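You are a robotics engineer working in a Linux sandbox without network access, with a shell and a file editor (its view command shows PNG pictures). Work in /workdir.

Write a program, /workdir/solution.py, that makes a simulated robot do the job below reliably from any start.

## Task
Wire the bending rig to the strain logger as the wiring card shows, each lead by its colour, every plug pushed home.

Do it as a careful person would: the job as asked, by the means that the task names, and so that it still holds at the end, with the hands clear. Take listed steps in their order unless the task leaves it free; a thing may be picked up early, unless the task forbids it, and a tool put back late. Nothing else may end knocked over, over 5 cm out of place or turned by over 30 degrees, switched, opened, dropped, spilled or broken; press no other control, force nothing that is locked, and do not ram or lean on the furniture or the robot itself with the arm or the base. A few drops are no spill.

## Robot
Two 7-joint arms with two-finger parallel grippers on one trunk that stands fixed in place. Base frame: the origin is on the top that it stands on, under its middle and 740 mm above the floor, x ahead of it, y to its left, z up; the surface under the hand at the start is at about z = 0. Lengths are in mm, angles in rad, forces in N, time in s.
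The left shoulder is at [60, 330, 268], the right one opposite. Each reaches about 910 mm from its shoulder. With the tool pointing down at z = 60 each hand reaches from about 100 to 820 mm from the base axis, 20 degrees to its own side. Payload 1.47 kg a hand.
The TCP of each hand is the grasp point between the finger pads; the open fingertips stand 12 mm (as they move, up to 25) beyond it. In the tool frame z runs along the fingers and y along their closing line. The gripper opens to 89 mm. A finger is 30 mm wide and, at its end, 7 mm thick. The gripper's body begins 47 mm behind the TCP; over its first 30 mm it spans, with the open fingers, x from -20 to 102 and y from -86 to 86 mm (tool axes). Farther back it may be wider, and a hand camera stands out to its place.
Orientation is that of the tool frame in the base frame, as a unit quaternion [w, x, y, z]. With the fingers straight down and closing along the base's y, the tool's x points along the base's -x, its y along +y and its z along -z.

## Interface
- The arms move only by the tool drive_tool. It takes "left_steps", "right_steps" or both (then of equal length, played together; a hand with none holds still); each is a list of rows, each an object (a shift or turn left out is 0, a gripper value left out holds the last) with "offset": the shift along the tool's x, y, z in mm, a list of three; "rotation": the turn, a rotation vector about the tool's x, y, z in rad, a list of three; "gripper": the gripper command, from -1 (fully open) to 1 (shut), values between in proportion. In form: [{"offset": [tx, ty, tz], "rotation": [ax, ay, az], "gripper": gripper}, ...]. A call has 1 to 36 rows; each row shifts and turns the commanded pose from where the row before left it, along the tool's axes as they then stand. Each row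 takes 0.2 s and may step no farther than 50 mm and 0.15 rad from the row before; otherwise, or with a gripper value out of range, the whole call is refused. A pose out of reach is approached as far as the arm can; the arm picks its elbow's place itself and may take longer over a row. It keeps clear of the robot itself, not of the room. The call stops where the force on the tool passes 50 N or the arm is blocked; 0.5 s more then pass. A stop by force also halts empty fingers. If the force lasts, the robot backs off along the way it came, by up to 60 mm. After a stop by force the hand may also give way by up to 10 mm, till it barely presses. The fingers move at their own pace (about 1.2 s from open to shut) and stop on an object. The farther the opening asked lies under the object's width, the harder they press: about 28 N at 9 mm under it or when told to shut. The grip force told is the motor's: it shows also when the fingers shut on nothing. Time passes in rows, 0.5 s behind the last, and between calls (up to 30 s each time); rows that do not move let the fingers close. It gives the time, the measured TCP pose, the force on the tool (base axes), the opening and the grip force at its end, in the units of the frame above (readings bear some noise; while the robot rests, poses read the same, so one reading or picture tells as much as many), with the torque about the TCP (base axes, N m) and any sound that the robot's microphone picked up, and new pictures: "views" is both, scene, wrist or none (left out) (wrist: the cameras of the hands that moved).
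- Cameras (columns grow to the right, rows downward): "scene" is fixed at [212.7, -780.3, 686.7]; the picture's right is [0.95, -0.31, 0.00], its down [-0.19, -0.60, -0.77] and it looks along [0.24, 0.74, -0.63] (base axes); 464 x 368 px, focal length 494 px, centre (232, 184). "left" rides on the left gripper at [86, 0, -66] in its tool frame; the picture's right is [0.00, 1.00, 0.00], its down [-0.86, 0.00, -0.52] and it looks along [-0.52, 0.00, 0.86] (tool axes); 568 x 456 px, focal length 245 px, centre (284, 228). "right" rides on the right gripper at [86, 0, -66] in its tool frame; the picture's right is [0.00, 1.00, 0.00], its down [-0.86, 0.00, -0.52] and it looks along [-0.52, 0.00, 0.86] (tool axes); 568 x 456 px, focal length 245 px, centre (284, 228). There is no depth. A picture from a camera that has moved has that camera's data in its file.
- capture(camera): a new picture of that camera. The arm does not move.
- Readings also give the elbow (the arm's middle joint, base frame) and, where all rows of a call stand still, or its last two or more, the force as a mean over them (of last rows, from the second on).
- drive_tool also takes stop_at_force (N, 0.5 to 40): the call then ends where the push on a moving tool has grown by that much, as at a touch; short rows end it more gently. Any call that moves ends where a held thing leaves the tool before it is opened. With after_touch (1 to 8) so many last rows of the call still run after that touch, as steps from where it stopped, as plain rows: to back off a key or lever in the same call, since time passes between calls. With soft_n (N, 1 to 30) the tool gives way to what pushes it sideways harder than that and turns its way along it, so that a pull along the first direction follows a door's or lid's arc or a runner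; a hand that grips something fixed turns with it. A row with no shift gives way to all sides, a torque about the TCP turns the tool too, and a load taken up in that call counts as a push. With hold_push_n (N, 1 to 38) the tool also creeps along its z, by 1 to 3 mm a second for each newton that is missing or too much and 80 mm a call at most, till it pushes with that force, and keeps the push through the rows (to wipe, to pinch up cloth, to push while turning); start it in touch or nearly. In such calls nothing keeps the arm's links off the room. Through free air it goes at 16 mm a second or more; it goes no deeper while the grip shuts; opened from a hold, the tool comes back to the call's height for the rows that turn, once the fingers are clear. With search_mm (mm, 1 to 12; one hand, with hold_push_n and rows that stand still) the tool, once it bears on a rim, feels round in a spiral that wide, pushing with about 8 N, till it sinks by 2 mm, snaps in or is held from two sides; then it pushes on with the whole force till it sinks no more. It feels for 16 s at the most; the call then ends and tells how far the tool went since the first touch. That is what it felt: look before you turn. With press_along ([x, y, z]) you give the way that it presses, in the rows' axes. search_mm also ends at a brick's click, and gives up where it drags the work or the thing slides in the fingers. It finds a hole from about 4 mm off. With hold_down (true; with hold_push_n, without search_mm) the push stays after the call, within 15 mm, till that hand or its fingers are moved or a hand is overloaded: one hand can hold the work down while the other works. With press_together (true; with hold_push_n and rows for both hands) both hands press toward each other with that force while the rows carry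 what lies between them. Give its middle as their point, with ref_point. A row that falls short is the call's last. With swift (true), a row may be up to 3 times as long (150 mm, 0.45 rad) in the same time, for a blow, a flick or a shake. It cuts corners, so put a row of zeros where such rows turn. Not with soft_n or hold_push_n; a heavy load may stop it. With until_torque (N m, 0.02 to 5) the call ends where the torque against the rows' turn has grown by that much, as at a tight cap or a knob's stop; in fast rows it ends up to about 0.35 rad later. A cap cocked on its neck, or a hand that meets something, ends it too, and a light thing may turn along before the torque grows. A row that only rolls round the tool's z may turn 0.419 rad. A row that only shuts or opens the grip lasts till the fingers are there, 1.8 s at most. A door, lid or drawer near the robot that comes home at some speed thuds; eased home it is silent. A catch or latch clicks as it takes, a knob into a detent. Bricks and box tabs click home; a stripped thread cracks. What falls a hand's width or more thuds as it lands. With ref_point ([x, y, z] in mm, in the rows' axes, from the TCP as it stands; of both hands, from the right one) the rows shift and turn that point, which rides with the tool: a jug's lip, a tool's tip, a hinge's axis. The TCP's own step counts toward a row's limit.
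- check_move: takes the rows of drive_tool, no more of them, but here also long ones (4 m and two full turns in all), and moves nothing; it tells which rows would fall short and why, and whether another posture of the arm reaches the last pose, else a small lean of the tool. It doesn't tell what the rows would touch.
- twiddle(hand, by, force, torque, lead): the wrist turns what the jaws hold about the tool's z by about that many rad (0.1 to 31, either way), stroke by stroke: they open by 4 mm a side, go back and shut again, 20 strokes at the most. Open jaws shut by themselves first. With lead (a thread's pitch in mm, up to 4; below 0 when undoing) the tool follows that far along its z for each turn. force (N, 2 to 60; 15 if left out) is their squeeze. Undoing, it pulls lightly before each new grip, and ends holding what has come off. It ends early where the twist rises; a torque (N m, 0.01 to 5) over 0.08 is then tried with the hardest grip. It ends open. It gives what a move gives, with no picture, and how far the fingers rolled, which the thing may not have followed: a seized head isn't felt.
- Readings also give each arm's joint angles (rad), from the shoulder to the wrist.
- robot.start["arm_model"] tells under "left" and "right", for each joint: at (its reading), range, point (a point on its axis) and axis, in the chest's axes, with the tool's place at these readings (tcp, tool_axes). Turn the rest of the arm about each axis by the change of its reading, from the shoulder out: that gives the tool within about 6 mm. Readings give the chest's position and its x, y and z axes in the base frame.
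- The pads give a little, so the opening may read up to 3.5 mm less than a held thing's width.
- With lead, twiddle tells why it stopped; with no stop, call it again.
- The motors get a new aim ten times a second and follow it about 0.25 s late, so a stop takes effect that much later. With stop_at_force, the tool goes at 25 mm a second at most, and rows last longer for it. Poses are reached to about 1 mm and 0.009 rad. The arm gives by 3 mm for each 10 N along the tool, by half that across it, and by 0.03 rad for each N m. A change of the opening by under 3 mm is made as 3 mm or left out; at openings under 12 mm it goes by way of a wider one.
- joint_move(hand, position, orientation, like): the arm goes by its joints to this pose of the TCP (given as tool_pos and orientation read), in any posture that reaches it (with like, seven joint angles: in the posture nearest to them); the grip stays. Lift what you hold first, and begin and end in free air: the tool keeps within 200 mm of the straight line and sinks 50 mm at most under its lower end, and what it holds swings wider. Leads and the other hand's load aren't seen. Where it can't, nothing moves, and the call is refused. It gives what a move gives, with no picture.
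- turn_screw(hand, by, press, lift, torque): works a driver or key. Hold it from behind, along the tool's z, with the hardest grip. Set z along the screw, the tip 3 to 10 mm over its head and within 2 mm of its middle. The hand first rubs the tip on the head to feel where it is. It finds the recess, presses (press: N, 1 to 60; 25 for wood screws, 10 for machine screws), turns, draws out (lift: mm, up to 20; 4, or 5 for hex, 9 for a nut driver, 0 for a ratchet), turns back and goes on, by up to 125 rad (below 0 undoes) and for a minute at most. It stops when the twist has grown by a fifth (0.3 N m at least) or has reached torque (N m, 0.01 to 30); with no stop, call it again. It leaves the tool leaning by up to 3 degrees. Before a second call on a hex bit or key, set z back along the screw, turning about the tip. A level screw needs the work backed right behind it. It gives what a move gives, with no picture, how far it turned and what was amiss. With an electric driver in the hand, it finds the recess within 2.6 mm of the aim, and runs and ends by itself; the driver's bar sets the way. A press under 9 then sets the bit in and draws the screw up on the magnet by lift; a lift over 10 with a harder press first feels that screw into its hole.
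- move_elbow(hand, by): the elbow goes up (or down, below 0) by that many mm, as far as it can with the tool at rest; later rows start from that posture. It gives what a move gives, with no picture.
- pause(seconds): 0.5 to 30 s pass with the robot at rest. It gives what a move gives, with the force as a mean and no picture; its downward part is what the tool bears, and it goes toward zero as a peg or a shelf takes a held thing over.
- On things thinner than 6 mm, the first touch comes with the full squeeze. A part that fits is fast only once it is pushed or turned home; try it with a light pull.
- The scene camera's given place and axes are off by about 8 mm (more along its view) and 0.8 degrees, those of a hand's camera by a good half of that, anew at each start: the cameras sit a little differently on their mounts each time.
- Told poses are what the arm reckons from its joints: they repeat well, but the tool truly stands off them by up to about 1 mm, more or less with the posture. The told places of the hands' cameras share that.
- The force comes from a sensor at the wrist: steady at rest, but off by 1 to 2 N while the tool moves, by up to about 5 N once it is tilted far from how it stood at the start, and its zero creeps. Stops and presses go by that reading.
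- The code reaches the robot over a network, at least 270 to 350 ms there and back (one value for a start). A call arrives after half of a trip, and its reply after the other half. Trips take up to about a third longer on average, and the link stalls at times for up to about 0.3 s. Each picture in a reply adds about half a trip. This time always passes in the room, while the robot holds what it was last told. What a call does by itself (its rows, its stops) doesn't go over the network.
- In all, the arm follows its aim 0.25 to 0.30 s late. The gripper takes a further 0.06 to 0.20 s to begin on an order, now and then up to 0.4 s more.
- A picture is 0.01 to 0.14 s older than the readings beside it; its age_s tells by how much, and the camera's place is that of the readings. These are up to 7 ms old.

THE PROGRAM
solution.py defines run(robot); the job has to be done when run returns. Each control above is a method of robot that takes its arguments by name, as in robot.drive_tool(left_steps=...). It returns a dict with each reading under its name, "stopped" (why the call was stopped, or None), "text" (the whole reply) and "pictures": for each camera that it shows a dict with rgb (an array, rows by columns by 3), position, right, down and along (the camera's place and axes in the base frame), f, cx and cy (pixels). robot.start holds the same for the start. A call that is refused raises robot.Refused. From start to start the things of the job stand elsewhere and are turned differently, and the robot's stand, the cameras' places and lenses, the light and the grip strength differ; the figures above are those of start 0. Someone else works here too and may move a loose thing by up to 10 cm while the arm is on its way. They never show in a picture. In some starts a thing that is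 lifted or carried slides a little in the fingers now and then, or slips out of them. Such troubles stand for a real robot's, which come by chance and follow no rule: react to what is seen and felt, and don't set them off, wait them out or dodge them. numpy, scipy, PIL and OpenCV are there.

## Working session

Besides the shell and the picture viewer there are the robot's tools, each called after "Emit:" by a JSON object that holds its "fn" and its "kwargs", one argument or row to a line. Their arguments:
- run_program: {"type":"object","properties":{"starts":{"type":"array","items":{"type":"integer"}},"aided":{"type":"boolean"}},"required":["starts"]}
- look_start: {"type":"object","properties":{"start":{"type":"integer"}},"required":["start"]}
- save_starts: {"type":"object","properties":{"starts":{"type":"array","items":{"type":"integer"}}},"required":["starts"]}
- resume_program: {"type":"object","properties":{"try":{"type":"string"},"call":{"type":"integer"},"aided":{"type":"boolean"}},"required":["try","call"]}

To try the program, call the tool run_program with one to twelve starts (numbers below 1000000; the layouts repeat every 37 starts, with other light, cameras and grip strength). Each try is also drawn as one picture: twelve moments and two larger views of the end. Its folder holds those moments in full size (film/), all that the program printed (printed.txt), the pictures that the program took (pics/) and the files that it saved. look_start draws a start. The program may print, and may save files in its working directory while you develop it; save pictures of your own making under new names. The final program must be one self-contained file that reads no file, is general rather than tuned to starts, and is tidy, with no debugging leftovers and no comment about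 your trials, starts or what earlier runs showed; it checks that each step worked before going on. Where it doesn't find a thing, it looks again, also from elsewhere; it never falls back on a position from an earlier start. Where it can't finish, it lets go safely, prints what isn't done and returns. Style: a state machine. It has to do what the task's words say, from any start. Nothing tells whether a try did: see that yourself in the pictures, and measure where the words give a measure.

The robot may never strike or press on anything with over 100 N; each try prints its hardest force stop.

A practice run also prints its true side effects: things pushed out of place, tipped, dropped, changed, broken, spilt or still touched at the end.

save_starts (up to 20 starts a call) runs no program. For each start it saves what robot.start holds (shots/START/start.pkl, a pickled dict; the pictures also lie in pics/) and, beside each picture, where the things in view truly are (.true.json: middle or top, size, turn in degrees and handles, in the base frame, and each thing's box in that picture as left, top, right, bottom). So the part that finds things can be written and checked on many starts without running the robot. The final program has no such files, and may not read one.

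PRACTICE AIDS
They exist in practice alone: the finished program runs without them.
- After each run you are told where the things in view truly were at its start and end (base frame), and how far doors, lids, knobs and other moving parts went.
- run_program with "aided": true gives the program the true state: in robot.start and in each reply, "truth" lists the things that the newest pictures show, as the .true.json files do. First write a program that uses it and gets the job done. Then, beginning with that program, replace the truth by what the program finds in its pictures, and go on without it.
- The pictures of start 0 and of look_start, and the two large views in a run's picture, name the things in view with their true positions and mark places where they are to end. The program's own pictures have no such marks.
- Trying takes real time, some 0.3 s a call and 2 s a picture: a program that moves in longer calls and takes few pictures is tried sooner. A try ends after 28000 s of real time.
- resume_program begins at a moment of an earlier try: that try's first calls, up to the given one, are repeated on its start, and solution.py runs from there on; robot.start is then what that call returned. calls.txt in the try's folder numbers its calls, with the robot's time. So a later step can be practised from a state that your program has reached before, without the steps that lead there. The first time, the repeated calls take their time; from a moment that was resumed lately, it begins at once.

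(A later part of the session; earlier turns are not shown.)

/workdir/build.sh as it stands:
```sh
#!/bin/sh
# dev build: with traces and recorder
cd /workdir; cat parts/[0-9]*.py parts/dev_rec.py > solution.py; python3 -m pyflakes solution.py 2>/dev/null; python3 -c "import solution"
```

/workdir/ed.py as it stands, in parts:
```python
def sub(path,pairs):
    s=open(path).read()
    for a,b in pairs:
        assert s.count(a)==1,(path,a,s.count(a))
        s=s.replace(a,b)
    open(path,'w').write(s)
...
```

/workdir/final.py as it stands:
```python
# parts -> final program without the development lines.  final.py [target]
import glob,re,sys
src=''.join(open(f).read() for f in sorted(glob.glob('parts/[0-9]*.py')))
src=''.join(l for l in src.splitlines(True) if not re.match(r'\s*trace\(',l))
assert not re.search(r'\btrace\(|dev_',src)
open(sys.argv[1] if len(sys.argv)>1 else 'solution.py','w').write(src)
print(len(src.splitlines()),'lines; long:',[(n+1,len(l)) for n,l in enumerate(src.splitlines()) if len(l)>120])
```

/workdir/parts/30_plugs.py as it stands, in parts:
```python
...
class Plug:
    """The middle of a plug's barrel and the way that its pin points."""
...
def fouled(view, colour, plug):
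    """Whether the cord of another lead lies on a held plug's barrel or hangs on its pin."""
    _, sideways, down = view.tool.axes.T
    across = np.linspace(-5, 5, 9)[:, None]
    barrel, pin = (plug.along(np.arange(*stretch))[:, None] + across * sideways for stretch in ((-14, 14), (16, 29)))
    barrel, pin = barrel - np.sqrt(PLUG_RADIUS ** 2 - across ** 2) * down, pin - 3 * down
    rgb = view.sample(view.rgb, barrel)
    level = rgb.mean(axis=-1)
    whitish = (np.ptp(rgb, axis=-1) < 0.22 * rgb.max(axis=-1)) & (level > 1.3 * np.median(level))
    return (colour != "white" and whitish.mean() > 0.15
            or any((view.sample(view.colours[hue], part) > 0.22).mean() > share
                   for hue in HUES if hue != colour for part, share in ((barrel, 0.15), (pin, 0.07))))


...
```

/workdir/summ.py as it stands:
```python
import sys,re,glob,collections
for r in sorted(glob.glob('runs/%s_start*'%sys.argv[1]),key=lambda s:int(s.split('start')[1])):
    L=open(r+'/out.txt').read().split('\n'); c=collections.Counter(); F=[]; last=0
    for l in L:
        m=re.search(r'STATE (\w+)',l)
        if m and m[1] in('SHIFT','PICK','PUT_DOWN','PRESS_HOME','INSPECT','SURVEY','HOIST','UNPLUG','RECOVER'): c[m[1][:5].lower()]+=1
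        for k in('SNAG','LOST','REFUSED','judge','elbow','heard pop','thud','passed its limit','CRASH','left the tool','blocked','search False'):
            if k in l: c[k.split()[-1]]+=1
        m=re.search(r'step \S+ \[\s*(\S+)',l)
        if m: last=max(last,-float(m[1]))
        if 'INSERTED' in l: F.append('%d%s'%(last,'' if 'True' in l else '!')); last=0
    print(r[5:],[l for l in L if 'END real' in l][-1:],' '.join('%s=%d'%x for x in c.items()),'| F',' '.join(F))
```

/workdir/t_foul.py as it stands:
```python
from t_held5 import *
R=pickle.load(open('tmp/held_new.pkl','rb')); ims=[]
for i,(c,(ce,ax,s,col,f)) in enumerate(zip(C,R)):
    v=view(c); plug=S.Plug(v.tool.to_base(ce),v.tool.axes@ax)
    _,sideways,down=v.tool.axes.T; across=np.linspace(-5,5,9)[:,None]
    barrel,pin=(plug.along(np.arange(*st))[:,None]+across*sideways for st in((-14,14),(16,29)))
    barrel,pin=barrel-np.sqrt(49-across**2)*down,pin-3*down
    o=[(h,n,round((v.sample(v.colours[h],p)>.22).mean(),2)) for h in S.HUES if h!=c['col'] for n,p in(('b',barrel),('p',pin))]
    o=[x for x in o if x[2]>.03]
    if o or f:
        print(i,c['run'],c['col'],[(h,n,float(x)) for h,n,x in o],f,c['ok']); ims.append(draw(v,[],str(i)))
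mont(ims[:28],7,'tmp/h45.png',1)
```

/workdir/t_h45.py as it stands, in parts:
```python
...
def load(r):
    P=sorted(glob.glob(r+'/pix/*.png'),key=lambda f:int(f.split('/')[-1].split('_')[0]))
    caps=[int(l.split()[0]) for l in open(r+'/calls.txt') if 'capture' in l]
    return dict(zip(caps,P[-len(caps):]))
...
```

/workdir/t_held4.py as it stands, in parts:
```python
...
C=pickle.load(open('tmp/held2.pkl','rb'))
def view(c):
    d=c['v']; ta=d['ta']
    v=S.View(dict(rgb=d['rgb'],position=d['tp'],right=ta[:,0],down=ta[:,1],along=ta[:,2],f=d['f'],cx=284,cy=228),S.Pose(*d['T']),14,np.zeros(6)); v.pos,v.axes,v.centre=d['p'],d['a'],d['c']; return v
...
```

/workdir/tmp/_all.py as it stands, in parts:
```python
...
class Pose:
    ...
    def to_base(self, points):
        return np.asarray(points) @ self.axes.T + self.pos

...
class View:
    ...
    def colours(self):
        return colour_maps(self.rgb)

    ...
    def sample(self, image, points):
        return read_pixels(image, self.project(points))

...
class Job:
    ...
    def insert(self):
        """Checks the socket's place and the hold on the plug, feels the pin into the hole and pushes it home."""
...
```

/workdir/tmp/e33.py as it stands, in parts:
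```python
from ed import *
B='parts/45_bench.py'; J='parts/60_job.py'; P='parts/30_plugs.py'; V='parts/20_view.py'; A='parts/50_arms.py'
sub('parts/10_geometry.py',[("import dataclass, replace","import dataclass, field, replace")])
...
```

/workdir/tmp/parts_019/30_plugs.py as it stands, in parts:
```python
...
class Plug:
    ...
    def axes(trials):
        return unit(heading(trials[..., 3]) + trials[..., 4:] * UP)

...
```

View /workdir/tmp/h45.png

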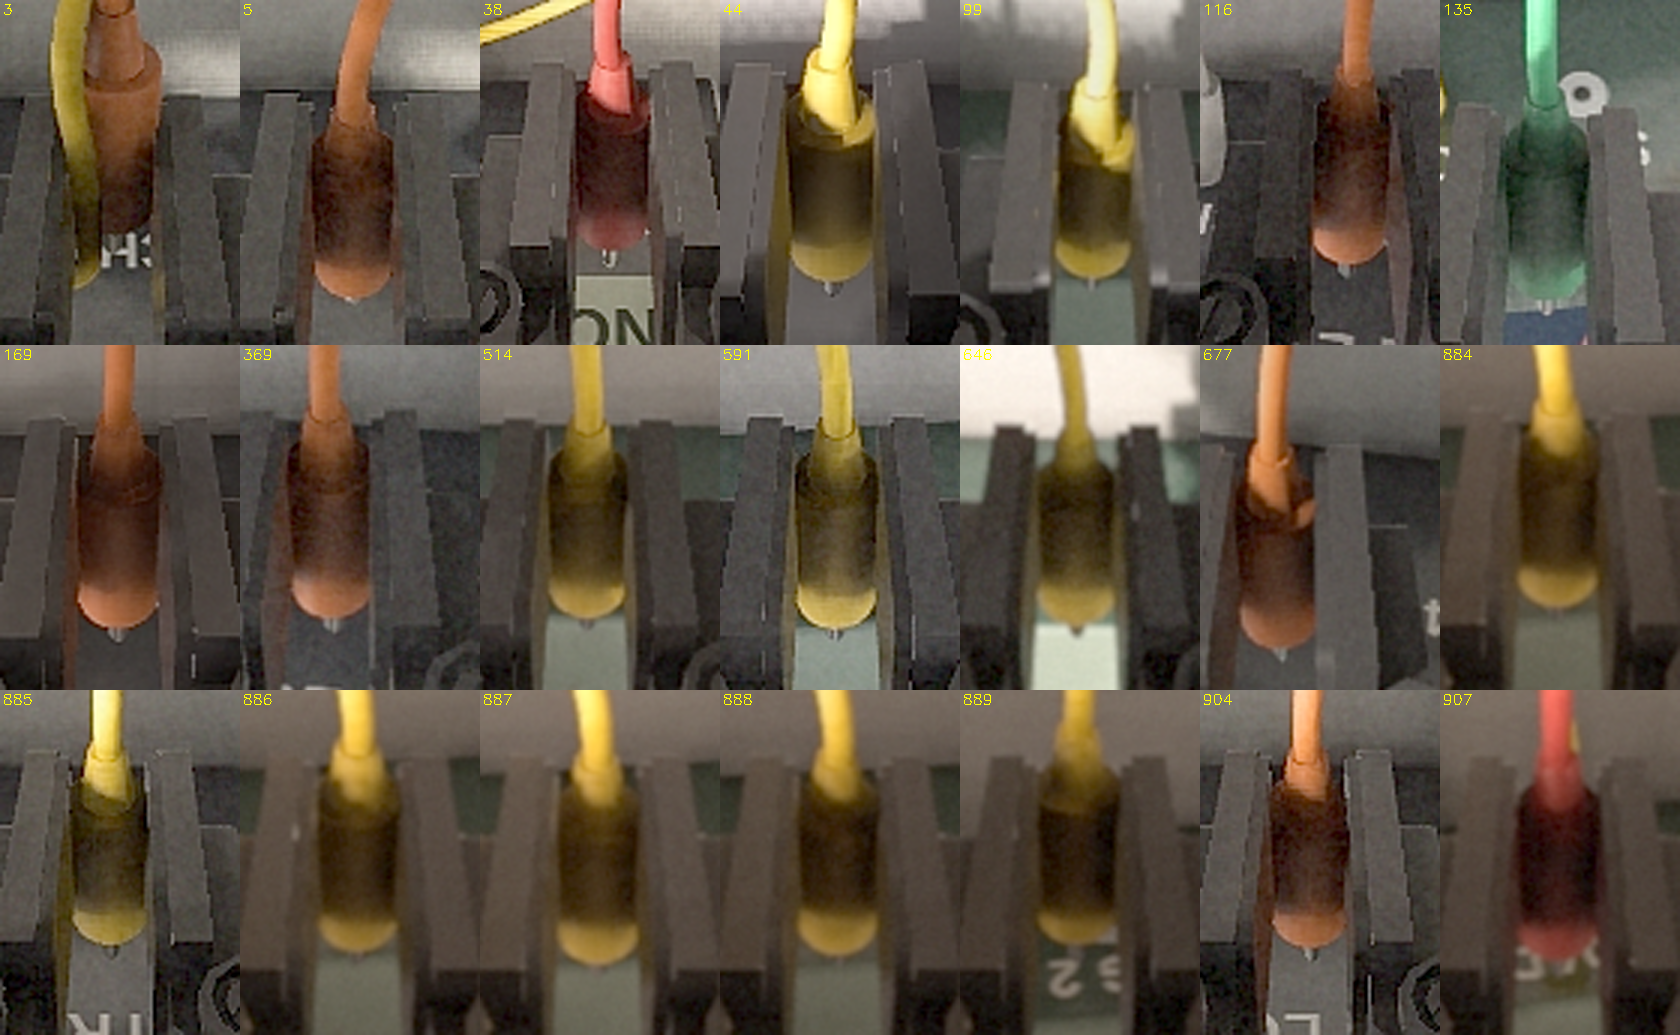

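```bash
cd /workdir && python3 - <<'E'
from ed import *
sub('parts/30_plugs.py',[
('''    return (colour != "white" and whitish.mean() > 0.15
            or any((view.sample(view.colours[hue], part) > 0.22).mean() > share
                   for hue in HUES if hue != colour for part, share in ((barrel, 0.15), (pin, 0.07))))
''','''    shaded = {"yellow": "orange", "orange": "red"}.get(colour)  # as the barrel itself may look between the fingers
    return (colour != "white" and whitish.mean() > 0.15
            or any((view.sample(view.colours[hue], part) > 0.22).mean() > share
                   for part, share, own in ((barrel, 0.15, (colour, shaded)), (pin, 0.07, (colour,)))
                   for hue in HUES if hue not in own))
''')])
E
python3 t_foul.py >/dev/null; python3 - <<'E'
import sys; sys.path.insert(0,'/workdir')
from t_held5 import *
R=pickle.load(open('tmp/held_new.pkl','rb'))
for i in (3,135,884,886,887,888):
    v=view(C[i]); print(i,S.fouled(v,C[i]['col'],S.Plug(v.tool.to_base(R[i][0]),v.tool.axes@R[i][1])))
E
for f in runs/0{29,3?,4?}_*/out.txt; do grep -B6 -A3 "passed its limit" $f | cut -c1-120 | sed "s|^|${f:5:14} |"; done | head -120
```

```text
3 True
135 True
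884 False
886 False
887 False
888 False
031_start44/ou [12 187] STOP stopped (left hand): the force on the tool passed its limit at 50 N (the readings are from after the stop)
031_start44/ou [12 187] END real 5 cpu 0
033_start42/ou [359 730]   step 0.4 [-8.2 -1.5 -1. ]
033_start42/ou [360 732]   step 0.7 [-10.3  -0.6  -1. ]
033_start42/ou [361 733]   step 1.5 [-14.4  -0.4   1.1]
033_start42/ou [362 734]   step 2.0 [-17.   -1.3   0.8]
033_start42/ou [363 736]   step 3.0 [-20.1  -0.1   0.9]
033_start42/ou [364 738] heard snap
033_start42/ou [364 738] STOP stopped in row 3 (left hand): the force on the tool passed its limit at 50 N (the readings are from after
033_start42/ou [364 738]   step 6.4 [-3.   0.9 -1.6]
033_start42/ou [365 739] INSERTED yellow left True [ 2.8 -1.1 -1.6]
033_start42/ou [367 743] STATE CARRY
034_start3700/ [126 241] fit yellow False 6.59
034_start3700/ [129 250] feel (0, 0) 3.35 [-0.7 -0.3 -2.6]
034_start3700/ [130 251]   step 0.0 [-3.6  1.1 -3.1]
034_start3700/ [131 253]   step 1.6 [-17.2   3.    2. ]
034_start3700/ [132 254]   step 3.1 [-1.5 -1.6 -4.7]
034_start3700/ [133 256] heard snap
034_start3700/ [133 256] STOP stopped in row 1 (left hand): the force on the tool passed its limit at 50 N (the readings are from after
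034_start3700/ [133 256]   step 3.8 [-1.7  0.1 -0.5]
034_start3700/ [134 257] INSERTED yellow left True [ 2.7 -1.2 -1.5]
034_start3700/ [136 260] STATE CARRY
034_start3700/ --
034_start3700/ [288 557]   step 3.21 [-7.1  0.  -0.3]
034_start3700/ [289 558]   step 4.2 [-9.9 -0.2 -0.6]
034_start3700/ [290 560]   step 4.8 [-14.4   0.8   0. ]
034_start3700/ [291 561]   step 4.8 [-19.5   0.9   2.3]
034_start3700/ [292 563]   step 5.0 [-21.5  -0.5  -0.8]
034_start3700/ [293 565] heard snap
034_start3700/ [293 565] STOP stopped in row 3 (left hand): the force on the tool passed its limit at 52 N (the readings are from after
034_start3700/ [293 565]   step 9.71 [ 5.3 -3.7 -7.4]
034_start3700/ [294 566] INSERTED blue left True [-8.9 -0.8 10.8]
034_start3700/ [296 570] STATE CARRY
034_start3709/ [136 238]   step 2.21 [-13.5  -1.2   0.2]
034_start3709/ [137 239]   step 3.01 [-16.1  -0.8   0.5]
034_start3709/ [138 241]   step 3.41 [-20.8  -1.8   1.2]
034_start3709/ [139 243]   step 4.83 [-19.6  -1.1  -1.1]
034_start3709/ [140 244] heard snap
034_start3709/ [140 244]   step 8.0 [ -9.8  -0.9 -12.1]
034_start3709/ [141 245] STOP stopped in row 3 (left hand): the force on the tool passed its limit at 50 N (the readings are from after
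034_start3709/ [141 245] INSERTED yellow left True [-10.7  -1.2  -4. ]
034_start3709/ [143 248] STATE CARRY
034_start3709/ [144 250] STATE INSERT
034_start54/ou [137 252]   step 2.62 [-11.8   0.5  -0.6]
034_start54/ou [138 253]   step 3.31 [-15.4   0.4  -0.7]
034_start54/ou [139 254]   step 4.12 [-19.7   0.5   2. ]
034_start54/ou [140 256]   step 6.11 [-19.6  -0.1  -0.7]
034_start54/ou [141 257] heard snap
034_start54/ou [141 257]   step 8.22 [ -8.1  -1.9 -13.7]
034_start54/ou [142 258] STOP stopped in row 1 (left hand): the force on the tool passed its limit at 50 N (the readings are from after
034_start54/ou [142 258] INSERTED yellow left True [-3.5  0.9  0.6]
034_start54/ou [144 262] STATE CARRY
034_start54/ou [145 264] STATE INSERT
035_start3720/ [183 411] fit yellow False 4.82
035_start3720/ [186 419] feel (0, 0) 4.88 [ 0.4  0.  -0.6]
035_start3720/ [187 421]   step 0.01 [-5.5  0.6  0.6]
035_start3720/ [188 422]   step 0.41 [-6.8 -0.2 -0.9]
035_start3720/ [189 424]   step 2.73 [-6.7 -4.2 -7.1]
035_start3720/ [190 426] heard snap
035_start3720/ [190 426] STOP stopped in row 3 (left hand): the force on the tool passed its limit at 50 N (the readings are from after
035_start3720/ [190 426]   step 4.11 [ 1.6 -2.3 -3.7]
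035_start3720/ [191 427] INSERTED yellow left True [-0.4  0.   0. ]
035_start3720/ [193 431] STATE CARRY
037_start34/ou [330 624] feel (0, 0) 5.25 [ 2.3 -0.4  0.3]
037_start34/ou [331 625]   step 0.09 [-2.6  0.5  1.2]
037_start34/ou [332 627]   step 0.3 [-6.3 -0.9  0.9]
037_start34/ou [333 628]   step 0.99 [-8.8 -0.6  0.3]
037_start34/ou [334 630] heard snap
037_start34/ou [334 630]   step 4.12 [-26.6   5.   11. ]
037_start34/ou [335 630] STOP stopped in row 1 (left hand): the force on the tool passed its limit at 50 N (the readings are from after
037_start34/ou [335 630] INSERTED blue left True [-1.9 -0.8  2.3]
037_start34/ou [337 634] STATE CARRY
037_start34/ou [339 639] STATE INSERT
044_start9013/ [157 341] choose blue right ('right', 26, 2.0) 170.65
044_start9013/ [160 341] shift options blue right 0 [('ends', 'r', 'r', 1.0, 1.0), ('cord', 'r', 'r', 2.1, -0.3), ('ends', 'l', 'l', 1.
044_start9013/ [160 341] STATE SHIFT
044_start9013/ [162 351] PIC close blue right [(array([3.3, 2.6]), -16, 69)]
044_start9013/ [164 359] down blue right ends cost 1.0 touched True off [1.5 0.8 0.9] [-0.4  0.8  1.7]
044_start9013/ [166 362] gap 30.7 [-0.9  0.7  3.7] 36.0
044_start9013/ [167 363] STOP stopped in row 2 (right hand): the force on the tool passed its limit at 50 N (the readings are from afte
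044_start9013/ [167 363] INTERRUPTED stopped in row 2 (right hand): the force on the tool passed its limit at 50 N (the readings are fr
044_start9013/ [167 363] STATE RECOVER
044_start9013/ [168 365] STATE PUT_DOWN
044_start9013/ [168 365] LOST right blue 26.5
```

```bash
cd /workdir && python3 final.py tmp/final_046.py && python3 lint.py tmp/final_046.py && cp -r parts tmp/parts_046 && ./build.sh; cat > pick.py <<'E'
import glob,random,sys,collections
R=glob.glob('/workdir/runs/*_start*')
used={int(r.split('start')[1]) for r in R}|{int(p.split('/')[-1]) for p in glob.glob('/workdir/shots/*') if p.split('/')[-1].isdigit()}
recent={int(r.split('start')[1])%37 for r in R if int(r.split('/')[-1][:3])>=45}
random.seed(int(sys.argv[1])); S=[]
while len(S)<int(sys.argv[2]):
    s=random.randrange(10000,1000000)
    if s not in used and s%37 not in [t%37 for t in S] and (s%37 not in recent or len(recent)>25): S.append(s)
print(S,[s%37 for s in S])
E
python3 pick.py 46 10
```

```text
2143 lines; long: []
undefined {}
unused []
unknown attr set()
[90093, 625411, 911551, 940702, 550768, 622085, 574161, 831198, 345632, 672869] [35, 0, 19, 14, 23, 4, 32, 30, 15, 24]
```

Emit:
{"fn": "run_program", "kwargs": {
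  "starts": [517779,95856,90093,625411,911551,940702,550768,622085,574161,831198,345632,672869]
}}

```text
start 517779: the program ran to its end; ended at 1438 s after 720 calls; force stops 0; side effects: none; picture: runs/046_start517779/film.png
truly, at the start (base frame, mm): green lead middle [412.0, 132.0, 4.0]; green plug middle [345.0, 384.0, 7.0], turned 6.0 degrees; green plug middle [449.0, -120.0, 7.0], turned 164.0 degrees; red lead middle [170.0, -58.0, 3.0]; red plug middle [194.0, 206.0, 7.0], turned -5.0 degrees; red plug middle [146.0, -321.0, 7.0], turned -6.0 degrees; yellow lead middle [380.0, -17.0, 4.0]; yellow plug middle [386.0, 237.0, 7.0], turned 158.0 degrees; yellow plug middle [434.0, -275.0, 7.0], turned 6.0 degrees; blue lead middle [287.0, -33.0, 3.0]; blue plug middle [302.0, 232.0, 7.0], turned -4.0 degrees; blue plug middle [269.0, -297.0, 7.0], turned 176.0 degrees; white lead middle [405.0, -20.0, 3.0]; white plug middle [418.0, 240.0, 7.0], turned 7.0 degrees; white plug middle [396.0, -282.0, 7.0], turned -179.0 degrees; orange lead middle [266.0, 95.0, 3.0]
truly, at the end (base frame, mm): green lead middle [370.0, 128.0, 19.0]; green plug middle [473.0, 312.0, 40.0], turned 87.0 degrees; green plug middle [469.0, -50.0, 40.0], turned 87.0 degrees; red lead middle [347.0, 133.0, 19.0]; red plug middle [471.0, 269.0, 40.0], turned 88.0 degrees; red plug middle [470.0, -6.0, 40.0], turned 47.0 degrees; yellow lead middle [368.0, 40.0, 16.0]; yellow plug middle [467.0, 224.0, 40.0], turned 7.0 degrees; yellow plug middle [464.0, -138.0, 40.0], turned -103.0 degrees; blue lead middle [345.0, 45.0, 16.0]; blue plug middle [465.0, 181.0, 40.0], turned 80.0 degrees; blue plug middle [467.0, -94.0, 40.0], turned -104.0 degrees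; white lead middle [361.0, -41.0, 18.0]; white plug middle [463.0, 137.0, 40.0], turned -94.0 degrees; white plug middle [460.0, -225.0, 40.0], turned -92.0 degrees; orange lead middle [337.0, -40.0, 17.0]

start 95856: the program ran to its end; ended at 1170 s after 618 calls; force stops 0; side effects: none; picture: runs/046_start95856/film.png
truly, at the start (base frame, mm): green lead middle [332.0, -129.0, 3.0]; green plug middle [330.0, 136.0, 7.0], turned 0.0 degrees; green plug middle [334.0, -394.0, 7.0], turned 0.0 degrees; red lead middle [211.0, -100.0, 3.0]; red plug middle [229.0, 162.0, 7.0], turned 8.0 degrees; red plug middle [204.0, -363.0, 7.0], turned -178.0 degrees; yellow lead middle [405.0, 23.0, 3.0]; yellow plug middle [412.0, 288.0, 7.0], turned 179.0 degrees; yellow plug middle [399.0, -242.0, 7.0], turned -2.0 degrees; blue lead middle [305.0, -10.0, 3.0]; blue plug middle [303.0, 255.0, 7.0], turned 0.0 degrees; blue plug middle [304.0, -275.0, 7.0], turned -180.0 degrees; white lead middle [416.0, -118.0, 3.0]; white plug middle [424.0, 147.0, 7.0], turned 179.0 degrees; white plug middle [406.0, -383.0, 7.0], turned 178.0 degrees; orange lead middle [220.0, -30.0, 4.0]
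truly, at the end (base frame, mm): green lead middle [347.0, 75.0, 16.0]; green plug middle [439.0, 264.0, 40.0], turned 85.0 degrees; green plug middle [454.0, -96.0, 40.0], turned -97.0 degrees; red lead middle [323.0, 81.0, 19.0]; red plug middle [439.0, 220.0, 40.0], turned 93.0 degrees; red plug middle [454.0, -52.0, 40.0], turned -99.0 degrees; yellow lead middle [347.0, 3.0, 18.0]; yellow plug middle [439.0, 176.0, 40.0], turned 86.0 degrees; yellow plug middle [455.0, -184.0, 40.0], turned 93.0 degrees; blue lead middle [323.0, -5.0, 17.0]; blue plug middle [438.0, 132.0, 40.0], turned 59.0 degrees; blue plug middle [455.0, -140.0, 40.0], turned -95.0 degrees; white lead middle [346.0, -95.0, 17.0]; white plug middle [436.0, 88.0, 40.0], turned 91.0 degrees; white plug middle [455.0, -272.0, 40.0], turned 88.0 degrees; orange lead middle [322.0, -93.0, 17.0]

start 90093: the program ran to its end; ended at 1768 s after 910 calls; force stops 0; side effects: none; picture: runs/046_start90093/film.png
truly, at the start (base frame, mm): green lead middle [420.0, -221.0, 4.0]; green plug middle [472.0, 38.0, 7.0], turned 162.0 degrees; green plug middle [399.0, -485.0, 7.0], turned -3.0 degrees; red lead middle [142.0, -203.0, 3.0]; red plug middle [94.0, 58.0, 7.0], turned 11.0 degrees; yellow lead middle [421.0, -121.0, 3.0]; yellow plug middle [425.0, 143.0, 7.0], turned 176.0 degrees; yellow plug middle [414.0, -386.0, 7.0], turned -10.0 degrees; blue lead middle [324.0, -191.0, 3.0]; blue plug middle [287.0, 71.0, 7.0], turned 8.0 degrees; blue plug middle [358.0, -454.0, 7.0], turned -172.0 degrees; white lead middle [389.0, -42.0, 3.0]; white plug middle [403.0, 223.0, 7.0], turned 177.0 degrees; white plug middle [374.0, -306.0, 7.0], turned 177.0 degrees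; orange lead middle [283.0, -170.0, 3.0]; orange plug middle [249.0, 93.0, 7.0], turned -167.0 degrees
truly, at the end (base frame, mm): green lead middle [357.0, -27.0, 18.0]; green plug middle [471.0, 155.0, 40.0], turned 88.0 degrees; green plug middle [453.0, -208.0, 40.0], turned 82.0 degrees; red lead middle [342.0, -17.0, 18.0]; red plug middle [471.0, 111.0, 40.0], turned 62.0 degrees; red plug middle [461.0, -165.0, 40.0], turned 81.0 degrees; yellow lead middle [353.0, -104.0, 16.0]; yellow plug middle [472.0, 67.0, 40.0], turned 85.0 degrees; yellow plug middle [439.0, -295.0, 40.0], turned 82.0 degrees; blue lead middle [335.0, -102.0, 16.0]; blue plug middle [472.0, 23.0, 40.0], turned -81.0 degrees; blue plug middle [447.0, -252.0, 40.0], turned 83.0 degrees; white lead middle [346.0, -188.0, 18.0]; white plug middle [472.0, -21.0, 40.0], turned -90.0 degrees; white plug middle [424.0, -382.0, 40.0], turned -99.0 degrees; orange lead middle [328.0, -187.0, 20.0]

start 625411: the program ran to its end; ended at 1112 s after 578 calls; force stops 0; side effects: none; picture: runs/046_start625411/film.png
truly, at the start (base frame, mm): green lead middle [332.0, 32.0, 3.0]; green plug middle [333.0, 297.0, 7.0], turned 0.0 degrees; green plug middle [332.0, -233.0, 7.0], turned -1.0 degrees; red lead middle [221.0, 2.0, 3.0]; red plug middle [225.0, 267.0, 7.0], turned -1.0 degrees; red plug middle [219.0, -263.0, 7.0], turned -2.0 degrees; yellow lead middle [411.0, 5.0, 3.0]; yellow plug middle [422.0, 270.0, 7.0], turned 178.0 degrees; yellow plug middle [403.0, -260.0, 7.0], turned -2.0 degrees; blue lead middle [306.0, -39.0, 3.0]; blue plug middle [309.0, 226.0, 7.0], turned -1.0 degrees; blue plug middle [301.0, -304.0, 7.0], turned 179.0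 degrees; white lead middle [372.0, -27.0, 3.0]; white plug middle [372.0, 238.0, 7.0], turned -179.0 degrees; white plug middle [371.0, -292.0, 7.0], turned -180.0 degrees; orange lead middle [261.0, -12.0, 3.0]
truly, at the end (base frame, mm): green lead middle [335.0, 92.0, 19.0]; green plug middle [446.0, 269.0, 40.0], turned 93.0 degrees; green plug middle [428.0, -95.0, 40.0], turned -107.0 degrees; red lead middle [314.0, 91.0, 18.0]; red plug middle [445.0, 225.0, 40.0], turned 86.0 degrees; red plug middle [430.0, -51.0, 40.0], turned -150.0 degrees; yellow lead middle [335.0, 7.0, 17.0]; yellow plug middle [445.0, 180.0, 40.0], turned -85.0 degrees; yellow plug middle [421.0, -182.0, 40.0], turned -103.0 degrees; blue lead middle [313.0, 1.0, 17.0]; blue plug middle [445.0, 137.0, 40.0], turned -87.0 degrees; blue plug middle [424.0, -139.0, 40.0], turned -102.0 degrees; white lead middle [333.0, -95.0, 19.0]; white plug middle [444.0, 93.0, 40.0], turned -91.0 degrees; white plug middle [415.0, -270.0, 40.0], turned -94.0 degrees; orange lead middle [307.0, -79.0, 16.0]

start 911551: the program ran to its end; ended at 3200 s after 1438 calls; force stops 0; side effects: none; picture: runs/046_start911551/film.png
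truly, at the start (base frame, mm): green lead middle [412.0, -68.0, 3.0]; green plug middle [441.0, 195.0, 7.0], turned -6.0 degrees; green plug middle [376.0, -330.0, 7.0], turned 175.0 degrees; red lead middle [169.0, -17.0, 3.0]; red plug middle [142.0, 247.0, 7.0], turned 6.0 degrees; red plug middle [196.0, -281.0, 7.0], turned 5.0 degrees; yellow lead middle [404.0, 57.0, 5.0]; yellow plug middle [410.0, 318.0, 7.0], turned -15.0 degrees; yellow plug middle [403.0, -207.0, 7.0], turned -177.0 degrees; blue lead middle [231.0, -43.0, 3.0]; blue plug middle [202.0, 221.0, 7.0], turned 6.0 degrees; blue plug middle [257.0, -307.0, 7.0], turned -174.0 degrees; white lead middle [403.0, 129.0, 3.0]; white plug middle [456.0, 388.0, 7.0], turned 173.0 degrees; white plug middle [363.0, -131.0, 7.0], turned -9.0 degrees; orange lead middle [270.0, 55.0, 3.0]
truly, at the end (base frame, mm): green lead middle [358.0, 113.0, 19.0]; green plug middle [457.0, 307.0, 40.0], turned -87.0 degrees; green plug middle [445.0, -50.0, 40.0], turned -96.0 degrees; red lead middle [332.0, 110.0, 20.0]; red plug middle [458.0, 263.0, 40.0], turned 87.0 degrees; red plug middle [449.0, -6.0, 39.0], turned 128.0 degrees; yellow lead middle [300.0, 108.0, 15.0]; yellow plug middle [460.0, 219.0, 40.0], turned 94.0 degrees; yellow plug middle [342.0, 4.0, 8.0], turned -110.0 degrees; blue lead middle [331.0, 26.0, 25.0]; blue plug middle [461.0, 175.0, 40.0], turned 86.0 degrees; blue plug middle [441.0, -94.0, 40.0], turned 126.0 degrees; white lead middle [360.0, -25.0, 21.0]; white plug middle [464.0, 131.0, 40.0], turned -91.0 degrees; white plug middle [428.0, -225.0, 40.0], turned -94.0 degrees; orange lead middle [324.0, -39.0, 22.0]
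Not done: the yellow lead is not home in the logger's socket 4 from the left.

start 940702: the program ran to its end; ended at 1073 s after 577 calls; force stops 0; side effects: none; picture: runs/046_start940702/film.png
truly, at the start (base frame, mm): green lead middle [332.0, -12.0, 3.0]; green plug middle [332.0, 253.0, 7.0], turned 0.0 degrees; green plug middle [332.0, -277.0, 7.0], turned -1.0 degrees; red lead middle [157.0, -69.0, 3.0]; red plug middle [174.0, -333.0, 7.0], turned 3.0 degrees; yellow lead middle [399.0, 0.0, 3.0]; yellow plug middle [400.0, 265.0, 7.0], turned -180.0 degrees; yellow plug middle [400.0, -265.0, 7.0], turned 0.0 degrees; blue lead middle [336.0, -102.0, 4.0]; blue plug middle [310.0, 159.0, 7.0], turned -3.0 degrees; blue plug middle [365.0, -365.0, 7.0], turned -174.0 degrees; white lead middle [367.0, 8.0, 3.0]; white plug middle [368.0, 273.0, 7.0], turned 180.0 degrees; white plug middle [368.0, -257.0, 7.0], turned 0.0 degrees; orange lead middle [264.0, -38.0, 3.0]; orange plug middle [245.0, 227.0, 7.0], turned -170.0 degrees
truly, at the end (base frame, mm): green lead middle [329.0, 65.0, 17.0]; green plug middle [429.0, 254.0, 40.0], turned 90.0 degrees; green plug middle [431.0, -113.0, 40.0], turned -91.0 degrees; red lead middle [308.0, 66.0, 18.0]; red plug middle [432.0, 210.0, 40.0], turned 95.0 degrees; red plug middle [429.0, -69.0, 40.0], turned 87.0 degrees; yellow lead middle [337.0, -21.0, 17.0]; yellow plug middle [436.0, 166.0, 40.0], turned -83.0 degrees; yellow plug middle [437.0, -201.0, 40.0], turned -89.0 degrees; blue lead middle [334.0, -48.0, 20.0]; blue plug middle [440.0, 122.0, 40.0], turned -83.0 degrees; blue plug middle [435.0, -157.0, 40.0], turned -86.0 degrees; white lead middle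 [343.0, -103.0, 17.0]; white plug middle [444.0, 78.0, 40.0], turned -84.0 degrees; white plug middle [443.0, -288.0, 40.0], turned -89.0 degrees; orange lead middle [321.0, -109.0, 18.0]

start 550768: the program ran to its end; ended at 2173 s after 1035 calls; force stops 0; side effects: none; picture: runs/046_start550768/film.png
truly, at the start (base frame, mm): green lead middle [246.0, -144.0, 3.0]; green plug middle [284.0, 117.0, 7.0], turned -180.0 degrees; green plug middle [206.0, -406.0, 7.0], turned -9.0 degrees; red lead middle [222.0, 47.0, 3.0]; red plug middle [255.0, 310.0, 7.0], turned -7.0 degrees; red plug middle [191.0, -216.0, 7.0], turned -8.0 degrees; yellow lead middle [327.0, -28.0, 4.0]; yellow plug middle [280.0, 232.0, 7.0], turned 9.0 degrees; yellow plug middle [359.0, -290.0, 7.0], turned -171.0 degrees; blue lead middle [263.0, -171.0, 4.0]; blue plug middle [237.0, 91.0, 7.0], turned 4.0 degrees; blue plug middle [259.0, -434.0, 7.0], turned -180.0 degrees; white lead middle [310.0, -69.0, 3.0]; white plug middle [330.0, 189.0, 7.0], turned -167.0 degrees; white plug middle [285.0, -330.0, 7.0], turned -3.0 degrees; orange lead middle [189.0, -38.0, 3.0]
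truly, at the end (base frame, mm): green lead middle [276.0, 23.0, 18.0]; green plug middle [367.0, 210.0, 40.0], turned -79.0 degrees; green plug middle [399.0, -143.0, 40.0], turned -95.0 degrees; red lead middle [261.0, 29.0, 18.0]; red plug middle [371.0, 166.0, 40.0], turned 90.0 degrees; red plug middle [400.0, -99.0, 40.0], turned 93.0 degrees; yellow lead middle [282.0, -50.0, 22.0]; yellow plug middle [374.0, 122.0, 40.0], turned 94.0 degrees; yellow plug middle [397.0, -231.0, 40.0], turned 89.0 degrees; blue lead middle [266.0, -55.0, 16.0]; blue plug middle [378.0, 78.0, 40.0], turned -84.0 degrees; blue plug middle [399.0, -187.0, 40.0], turned -95.0 degrees; white lead middle [289.0, -159.0, 23.0]; white plug middle [381.0, 34.0, 40.0], turned -85.0 degrees; white plug middle [395.0, -319.0, 41.0], turned 87.0 degrees; orange lead middle [264.0, -148.0, 16.0]

start 622085: the program ran to its end; ended at 1272 s after 622 calls; force stops 0; side effects: none; picture: runs/046_start622085/film.png
truly, at the start (base frame, mm): green lead middle [337.0, -133.0, 3.0]; green plug middle [332.0, 132.0, 7.0], turned 1.0 degrees; green plug middle [342.0, -398.0, 7.0], turned 1.0 degrees; red lead middle [246.0, 18.0, 3.0]; red plug middle [272.0, 282.0, 7.0], turned -5.0 degrees; red plug middle [205.0, -243.0, 7.0], turned 167.0 degrees; yellow lead middle [435.0, 15.0, 3.0]; yellow plug middle [438.0, 280.0, 7.0], turned 180.0 degrees; yellow plug middle [433.0, -250.0, 7.0], turned -1.0 degrees; blue lead middle [314.0, -41.0, 3.0]; blue plug middle [317.0, 224.0, 7.0], turned -1.0 degrees; blue plug middle [307.0, -306.0, 7.0], turned 179.0 degrees; white lead middle [403.0, -179.0, 3.0]; white plug middle [373.0, 84.0, 7.0], turned -173.0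 degrees; white plug middle [433.0, -443.0, 7.0], turned -173.0 degrees; orange lead middle [212.0, -105.0, 3.0]
truly, at the end (base frame, mm): green lead middle [370.0, 41.0, 16.0]; green plug middle [485.0, 222.0, 40.0], turned 88.0 degrees; green plug middle [454.0, -145.0, 40.0], turned 94.0 degrees; red lead middle [348.0, 44.0, 16.0]; red plug middle [487.0, 178.0, 40.0], turned -87.0 degrees; red plug middle [454.0, -101.0, 40.0], turned -91.0 degrees; yellow lead middle [372.0, -46.0, 16.0]; yellow plug middle [487.0, 134.0, 40.0], turned 90.0 degrees; yellow plug middle [455.0, -233.0, 40.0], turned 92.0 degrees; blue lead middle [349.0, -43.0, 16.0]; blue plug middle [488.0, 90.0, 40.0], turned -87.0 degrees; blue plug middle [455.0, -189.0, 40.0], turned -93.0 degrees; white lead middle [406.0, -144.0, 41.0]; white plug middle [489.0, 46.0, 40.0], turned -87.0 degrees; white plug middle [455.0, -321.0, 40.0], turned -91.0 degrees; orange lead middle [350.0, -133.0, 19.0]

start 574161: the program ran to its end; ended at 2079 s after 939 calls; force stops 1, the hardest at 50 N; side effects: none; picture: runs/046_start574161/film.png
truly, at the start (base frame, mm): green lead middle [332.0, -112.0, 3.0]; green plug middle [332.0, 153.0, 7.0], turned 0.0 degrees; green plug middle [332.0, -377.0, 7.0], turned -1.0 degrees; red lead middle [246.0, 3.0, 4.0]; red plug middle [294.0, 263.0, 7.0], turned 170.0 degrees; red plug middle [181.0, -253.0, 7.0], turned -21.0 degrees; yellow lead middle [388.0, -188.0, 3.0]; yellow plug middle [402.0, 76.0, 7.0], turned 177.0 degrees; yellow plug middle [374.0, -453.0, 7.0], turned -3.0 degrees; blue lead middle [298.0, -120.0, 3.0]; blue plug middle [296.0, 145.0, 7.0], turned 0.0 degrees; blue plug middle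 [296.0, -385.0, 7.0], turned 180.0 degrees; white lead middle [388.0, -41.0, 4.0]; white plug middle [379.0, 223.0, 7.0], turned 180.0 degrees; white plug middle [430.0, -301.0, 7.0], turned 16.0 degrees; orange lead middle [220.0, -187.0, 3.0]
truly, at the end (base frame, mm): green lead middle [348.0, -25.0, 16.0]; green plug middle [435.0, 167.0, 40.0], turned 98.0 degrees; green plug middle [428.0, -190.0, 40.0], turned -88.0 degrees; red lead middle [310.0, -15.0, 17.0]; red plug middle [442.0, 124.0, 40.0], turned -77.0 degrees; red plug middle [427.0, -146.0, 40.0], turned -91.0 degrees; yellow lead middle [343.0, -103.0, 17.0]; yellow plug middle [450.0, 81.0, 40.0], turned 98.0 degrees; yellow plug middle [429.0, -278.0, 40.0], turned 93.0 degrees; blue lead middle [318.0, -102.0, 17.0]; blue plug middle [457.0, 37.0, 40.0], turned 89.0 degrees; blue plug middle [428.0, -234.0, 40.0], turned -98.0 degrees; white lead middle [346.0, -192.0, 18.0]; white plug middle [430.0, -366.0, 40.0], turned 91.0 degrees; white plug middle [464.0, -6.0, 40.0], turned -80.0 degrees; orange lead middle [325.0, -187.0, 21.0]

start 831198: the program ran to its end; ended at 1097 s after 562 calls; force stops 0; side effects: none; picture: runs/046_start831198/film.png
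truly, at the start (base frame, mm): green lead middle [303.0, -116.0, 3.0]; green plug middle [317.0, 149.0, 7.0], turned -3.0 degrees; green plug middle [288.0, -380.0, 7.0], turned -3.0 degrees; red lead middle [192.0, 25.0, 3.0]; red plug middle [173.0, 289.0, 7.0], turned 4.0 degrees; red plug middle [209.0, -240.0, 7.0], turned -175.0 degrees; yellow lead middle [368.0, -85.0, 3.0]; yellow plug middle [388.0, 179.0, 7.0], turned 176.0 degrees; yellow plug middle [349.0, -350.0, 7.0], turned -4.0 degrees; blue lead middle [416.0, -155.0, 3.0]; blue plug middle [432.0, 110.0, 7.0], turned -4.0 degrees; blue plug middle [397.0, -419.0, 7.0], turned 176.0 degrees; white lead middle [408.0, 77.0, 3.0]; white plug middle [409.0, 342.0, 7.0], turned 0.0 degrees; white plug middle [398.0, -188.0, 7.0], turned 179.0 degrees; orange lead middle [180.0, -90.0, 3.0]
truly, at the end (base frame, mm): green lead middle [352.0, 84.0, 18.0]; green plug middle [464.0, 263.0, 40.0], turned -85.0 degrees; green plug middle [450.0, -93.0, 40.0], turned -91.0 degrees; red lead middle [332.0, 85.0, 17.0]; red plug middle [463.0, 219.0, 40.0], turned -87.0 degrees; red plug middle [448.0, -49.0, 40.0], turned -90.0 degrees; yellow lead middle [354.0, -5.0, 20.0]; yellow plug middle [464.0, 175.0, 40.0], turned 81.0 degrees; yellow plug middle [452.0, -181.0, 40.0], turned 94.0 degrees; blue lead middle [346.0, -9.0, 20.0]; blue plug middle [464.0, 131.0, 40.0], turned 85.0 degrees; blue plug middle [451.0, -137.0, 40.0], turned -116.0 degrees; white lead middle [356.0, -90.0, 18.0]; white plug middle [464.0, 87.0, 40.0], turned 86.0 degrees; white plug middle [455.0, -269.0, 40.0], turned 93.0 degrees; orange lead middle [333.0, -90.0, 19.0]

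start 345632: the program ran to its end; ended at 1166 s after 614 calls; force stops 0; side effects: none; picture: runs/046_start345632/film.png
truly, at the start (base frame, mm): green lead middle [333.0, 141.0, 3.0]; green plug middle [334.0, 406.0, 7.0], turned 0.0 degrees; green plug middle [331.0, -124.0, 7.0], turned -1.0 degrees; red lead middle [230.0, 3.0, 4.0]; red plug middle [287.0, -247.0, 7.0], turned -1.0 degrees; yellow lead middle [401.0, 63.0, 3.0]; yellow plug middle [405.0, 328.0, 7.0], turned 179.0 degrees; yellow plug middle [398.0, -202.0, 7.0], turned -1.0 degrees; blue lead middle [298.0, 80.0, 3.0]; blue plug middle [296.0, 345.0, 7.0], turned 0.0 degrees; blue plug middle [296.0, -185.0, 7.0], turned -180.0 degrees; white lead middle [367.0, 108.0, 3.0]; white plug middle [366.0, 373.0, 7.0], turned -180.0 degrees; white plug middle [366.0, -157.0, 7.0], turned -180.0 degrees; orange lead middle [226.0, 80.0, 3.0]; orange plug middle [260.0, 341.0, 7.0], turned 175.0 degrees
truly, at the end (base frame, mm): green lead middle [339.0, 194.0, 16.0]; green plug middle [459.0, 371.0, 40.0], turned 91.0 degrees; green plug middle [431.0, 16.0, 40.0], turned -100.0 degrees; red lead middle [328.0, 191.0, 17.0]; red plug middle [462.0, 327.0, 40.0], turned -82.0 degrees; red plug middle [436.0, 60.0, 40.0], turned -95.0 degrees; yellow lead middle [340.0, 114.0, 16.0]; yellow plug middle [466.0, 283.0, 40.0], turned 92.0 degrees; yellow plug middle [423.0, -72.0, 40.0], turned 85.0 degrees; blue lead middle [324.0, 117.0, 17.0]; blue plug middle [469.0, 240.0, 40.0], turned 92.0 degrees; blue plug middle [427.0, -28.0, 40.0], turned 90.0 degrees; white lead middle [337.0, 28.0, 18.0]; white plug middle [471.0, 196.0, 40.0], turned -63.0 degrees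; white plug middle [412.0, -159.0, 40.0], turned -123.0 degrees; orange lead middle [321.0, 32.0, 20.0]

start 672869: the program ran to its end; ended at 1037 s after 529 calls; force stops 0; side effects: none; picture: runs/046_start672869/film.png
truly, at the start (base frame, mm): green lead middle [367.0, -87.0, 4.0]; green plug middle [326.0, 165.0, 7.0], turned -146.0 degrees; green plug middle [339.0, -348.0, 7.0], turned -9.0 degrees; red lead middle [208.0, -82.0, 3.0]; red plug middle [184.0, 182.0, 7.0], turned 5.0 degrees; red plug middle [233.0, -345.0, 7.0], turned 4.0 degrees; yellow lead middle [423.0, -8.0, 3.0]; yellow plug middle [415.0, 256.0, 7.0], turned -1.0 degrees; yellow plug middle [435.0, -273.0, 7.0], turned 2.0 degrees; blue lead middle [314.0, 42.0, 3.0]; blue plug middle [314.0, 307.0, 7.0], turned 0.0 degrees; blue plug middle [312.0, -223.0, 7.0], turned 180.0 degrees; white lead middle [354.0, 20.0, 3.0]; white plug middle [363.0, 285.0, 7.0], turned -2.0 degrees; white plug middle [338.0, -244.0, 7.0], turned 174.0 degrees; orange lead middle [236.0, 29.0, 3.0]
truly, at the end (base frame, mm): green lead middle [366.0, 56.0, 19.0]; green plug middle [461.0, 256.0, 40.0], turned -86.0 degrees; green plug middle [459.0, -100.0, 40.0], turned -90.0 degrees; red lead middle [336.0, 77.0, 20.0]; red plug middle [463.0, 213.0, 40.0], turned 92.0 degrees; red plug middle [460.0, -56.0, 40.0], turned 88.0 degrees; yellow lead middle [364.0, -3.0, 15.0]; yellow plug middle [463.0, 169.0, 40.0], turned -41.0 degrees; yellow plug middle [461.0, -188.0, 40.0], turned -94.0 degrees; blue lead middle [346.0, -16.0, 17.0]; blue plug middle [467.0, 125.0, 40.0], turned -85.0 degrees; blue plug middle [461.0, -144.0, 40.0], turned -96.0 degrees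; white lead middle [369.0, -79.0, 17.0]; white plug middle [468.0, 81.0, 40.0], turned 89.0 degrees; white plug middle [461.0, -275.0, 40.0], turned 92.0 degrees; orange lead middle [340.0, -96.0, 18.0]
```

```bash
cd /workdir && python3 final.py && python3 lint.py solution.py; ./keep.sh 046; python3 summ.py 046; cat keep.sh
```

```text
2143 lines; long: []
undefined {}
unused []
unknown attr set()
046_start90093 ['[910 1768] END real 3998 cpu 174'] surve=17 shift=9 elbow=7 pick=7 press=4 put_d=1 inspe=1 | F 19 22! 20! 24! 16 19! 16 15 12 18 10 10
046_start95856 ['[618 1169] END real 2860 cpu 93'] surve=14 shift=7 elbow=3 pick=6 press=2 inspe=1 | F 20 17 15 24! 24 13 11 25! 24 18 9 12
046_start345632 ['[614 1166] END real 2931 cpu 92'] surve=13 shift=6 tool=1 pick=6 press=3 inspe=1 | F 12 18 24! 23! 17 18 19 18 16! 19 21 8
046_start517779 ['[720 1438] END real 3288 cpu 122'] surve=17 shift=10 elbow=3 pick=6 press=4 inspe=1 | F 15 26! 16 12 8 9 24! 24! 18 13 16! 14
046_start550768 ['[1035 2172] END real 5042 cpu 252'] surve=28 elbow=7 pick=9 shift=17 LOST=1 unplu=1 pop=1 hoist=2 press=3 tool=1 inspe=1 | F 21 13 11 12! 13 18 21! 19 22 17 13 11 18!
046_start574161 ['[939 2079] END real 4769 cpu 176'] surve=25 elbow=3 shift=14 pick=9 tool=2 press=4 hoist=2 recov=1 put_d=1 LOST=1 limit=1 SNAG=1 unplu=1 pop=1 inspe=1 | F 16! 9 22! 14 30 14 11 22! 10 21! 14 19 18
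046_start622085 ['[622 1272] END real 3036 cpu 121'] surve=13 shift=4 pick=7 press=1 elbow=6 hoist=1 inspe=1 | F 20 19 16 20 10 17 20! 18 18 14 12 16
046_start625411 ['[578 1112] END real 2801 cpu 89'] surve=15 shift=6 pick=7 elbow=6 press=1 inspe=1 | F 18 14 7 11 10 14 15 18 12 21 15 22!
046_start672869 ['[529 1036] END real 2619 cpu 78'] surve=12 elbow=3 shift=5 pick=6 press=1 inspe=1 | F 15 14 8 15 16 16 23! 14 21 11 16 15
046_start831198 ['[562 1097] END real 2562 cpu 94'] surve=12 elbow=4 shift=5 pick=6 inspe=1 | F 12 19 9 19 15 12 21 11 16 17 20 15
046_start911551 ['[1438 3200] END real 7787 cpu 285'] surve=49 shift=30 elbow=12 pick=14 SNAG=1 recov=6 put_d=6 unplu=2 pop=2 hoist=4 tool=1 LOST=1 press=1 inspe=2 | F 10 19 8 18 16 18 16 14 19 13 10 16! 17
046_start940702 ['[577 1073] END real 2865 cpu 84'] surve=12 shift=5 pick=6 press=2 inspe=1 | F 14 11 15 22! 21 9 19! 16 21 17 12 15
#!/bin/sh
# keeps a run's pictures under another folder name
for r in runs/$1_start*; do [ -d $r/pics -a ! -L $r/pics ] && mkdir -p $r/pix && cp $r/pics/*.png $r/pix/; done
```

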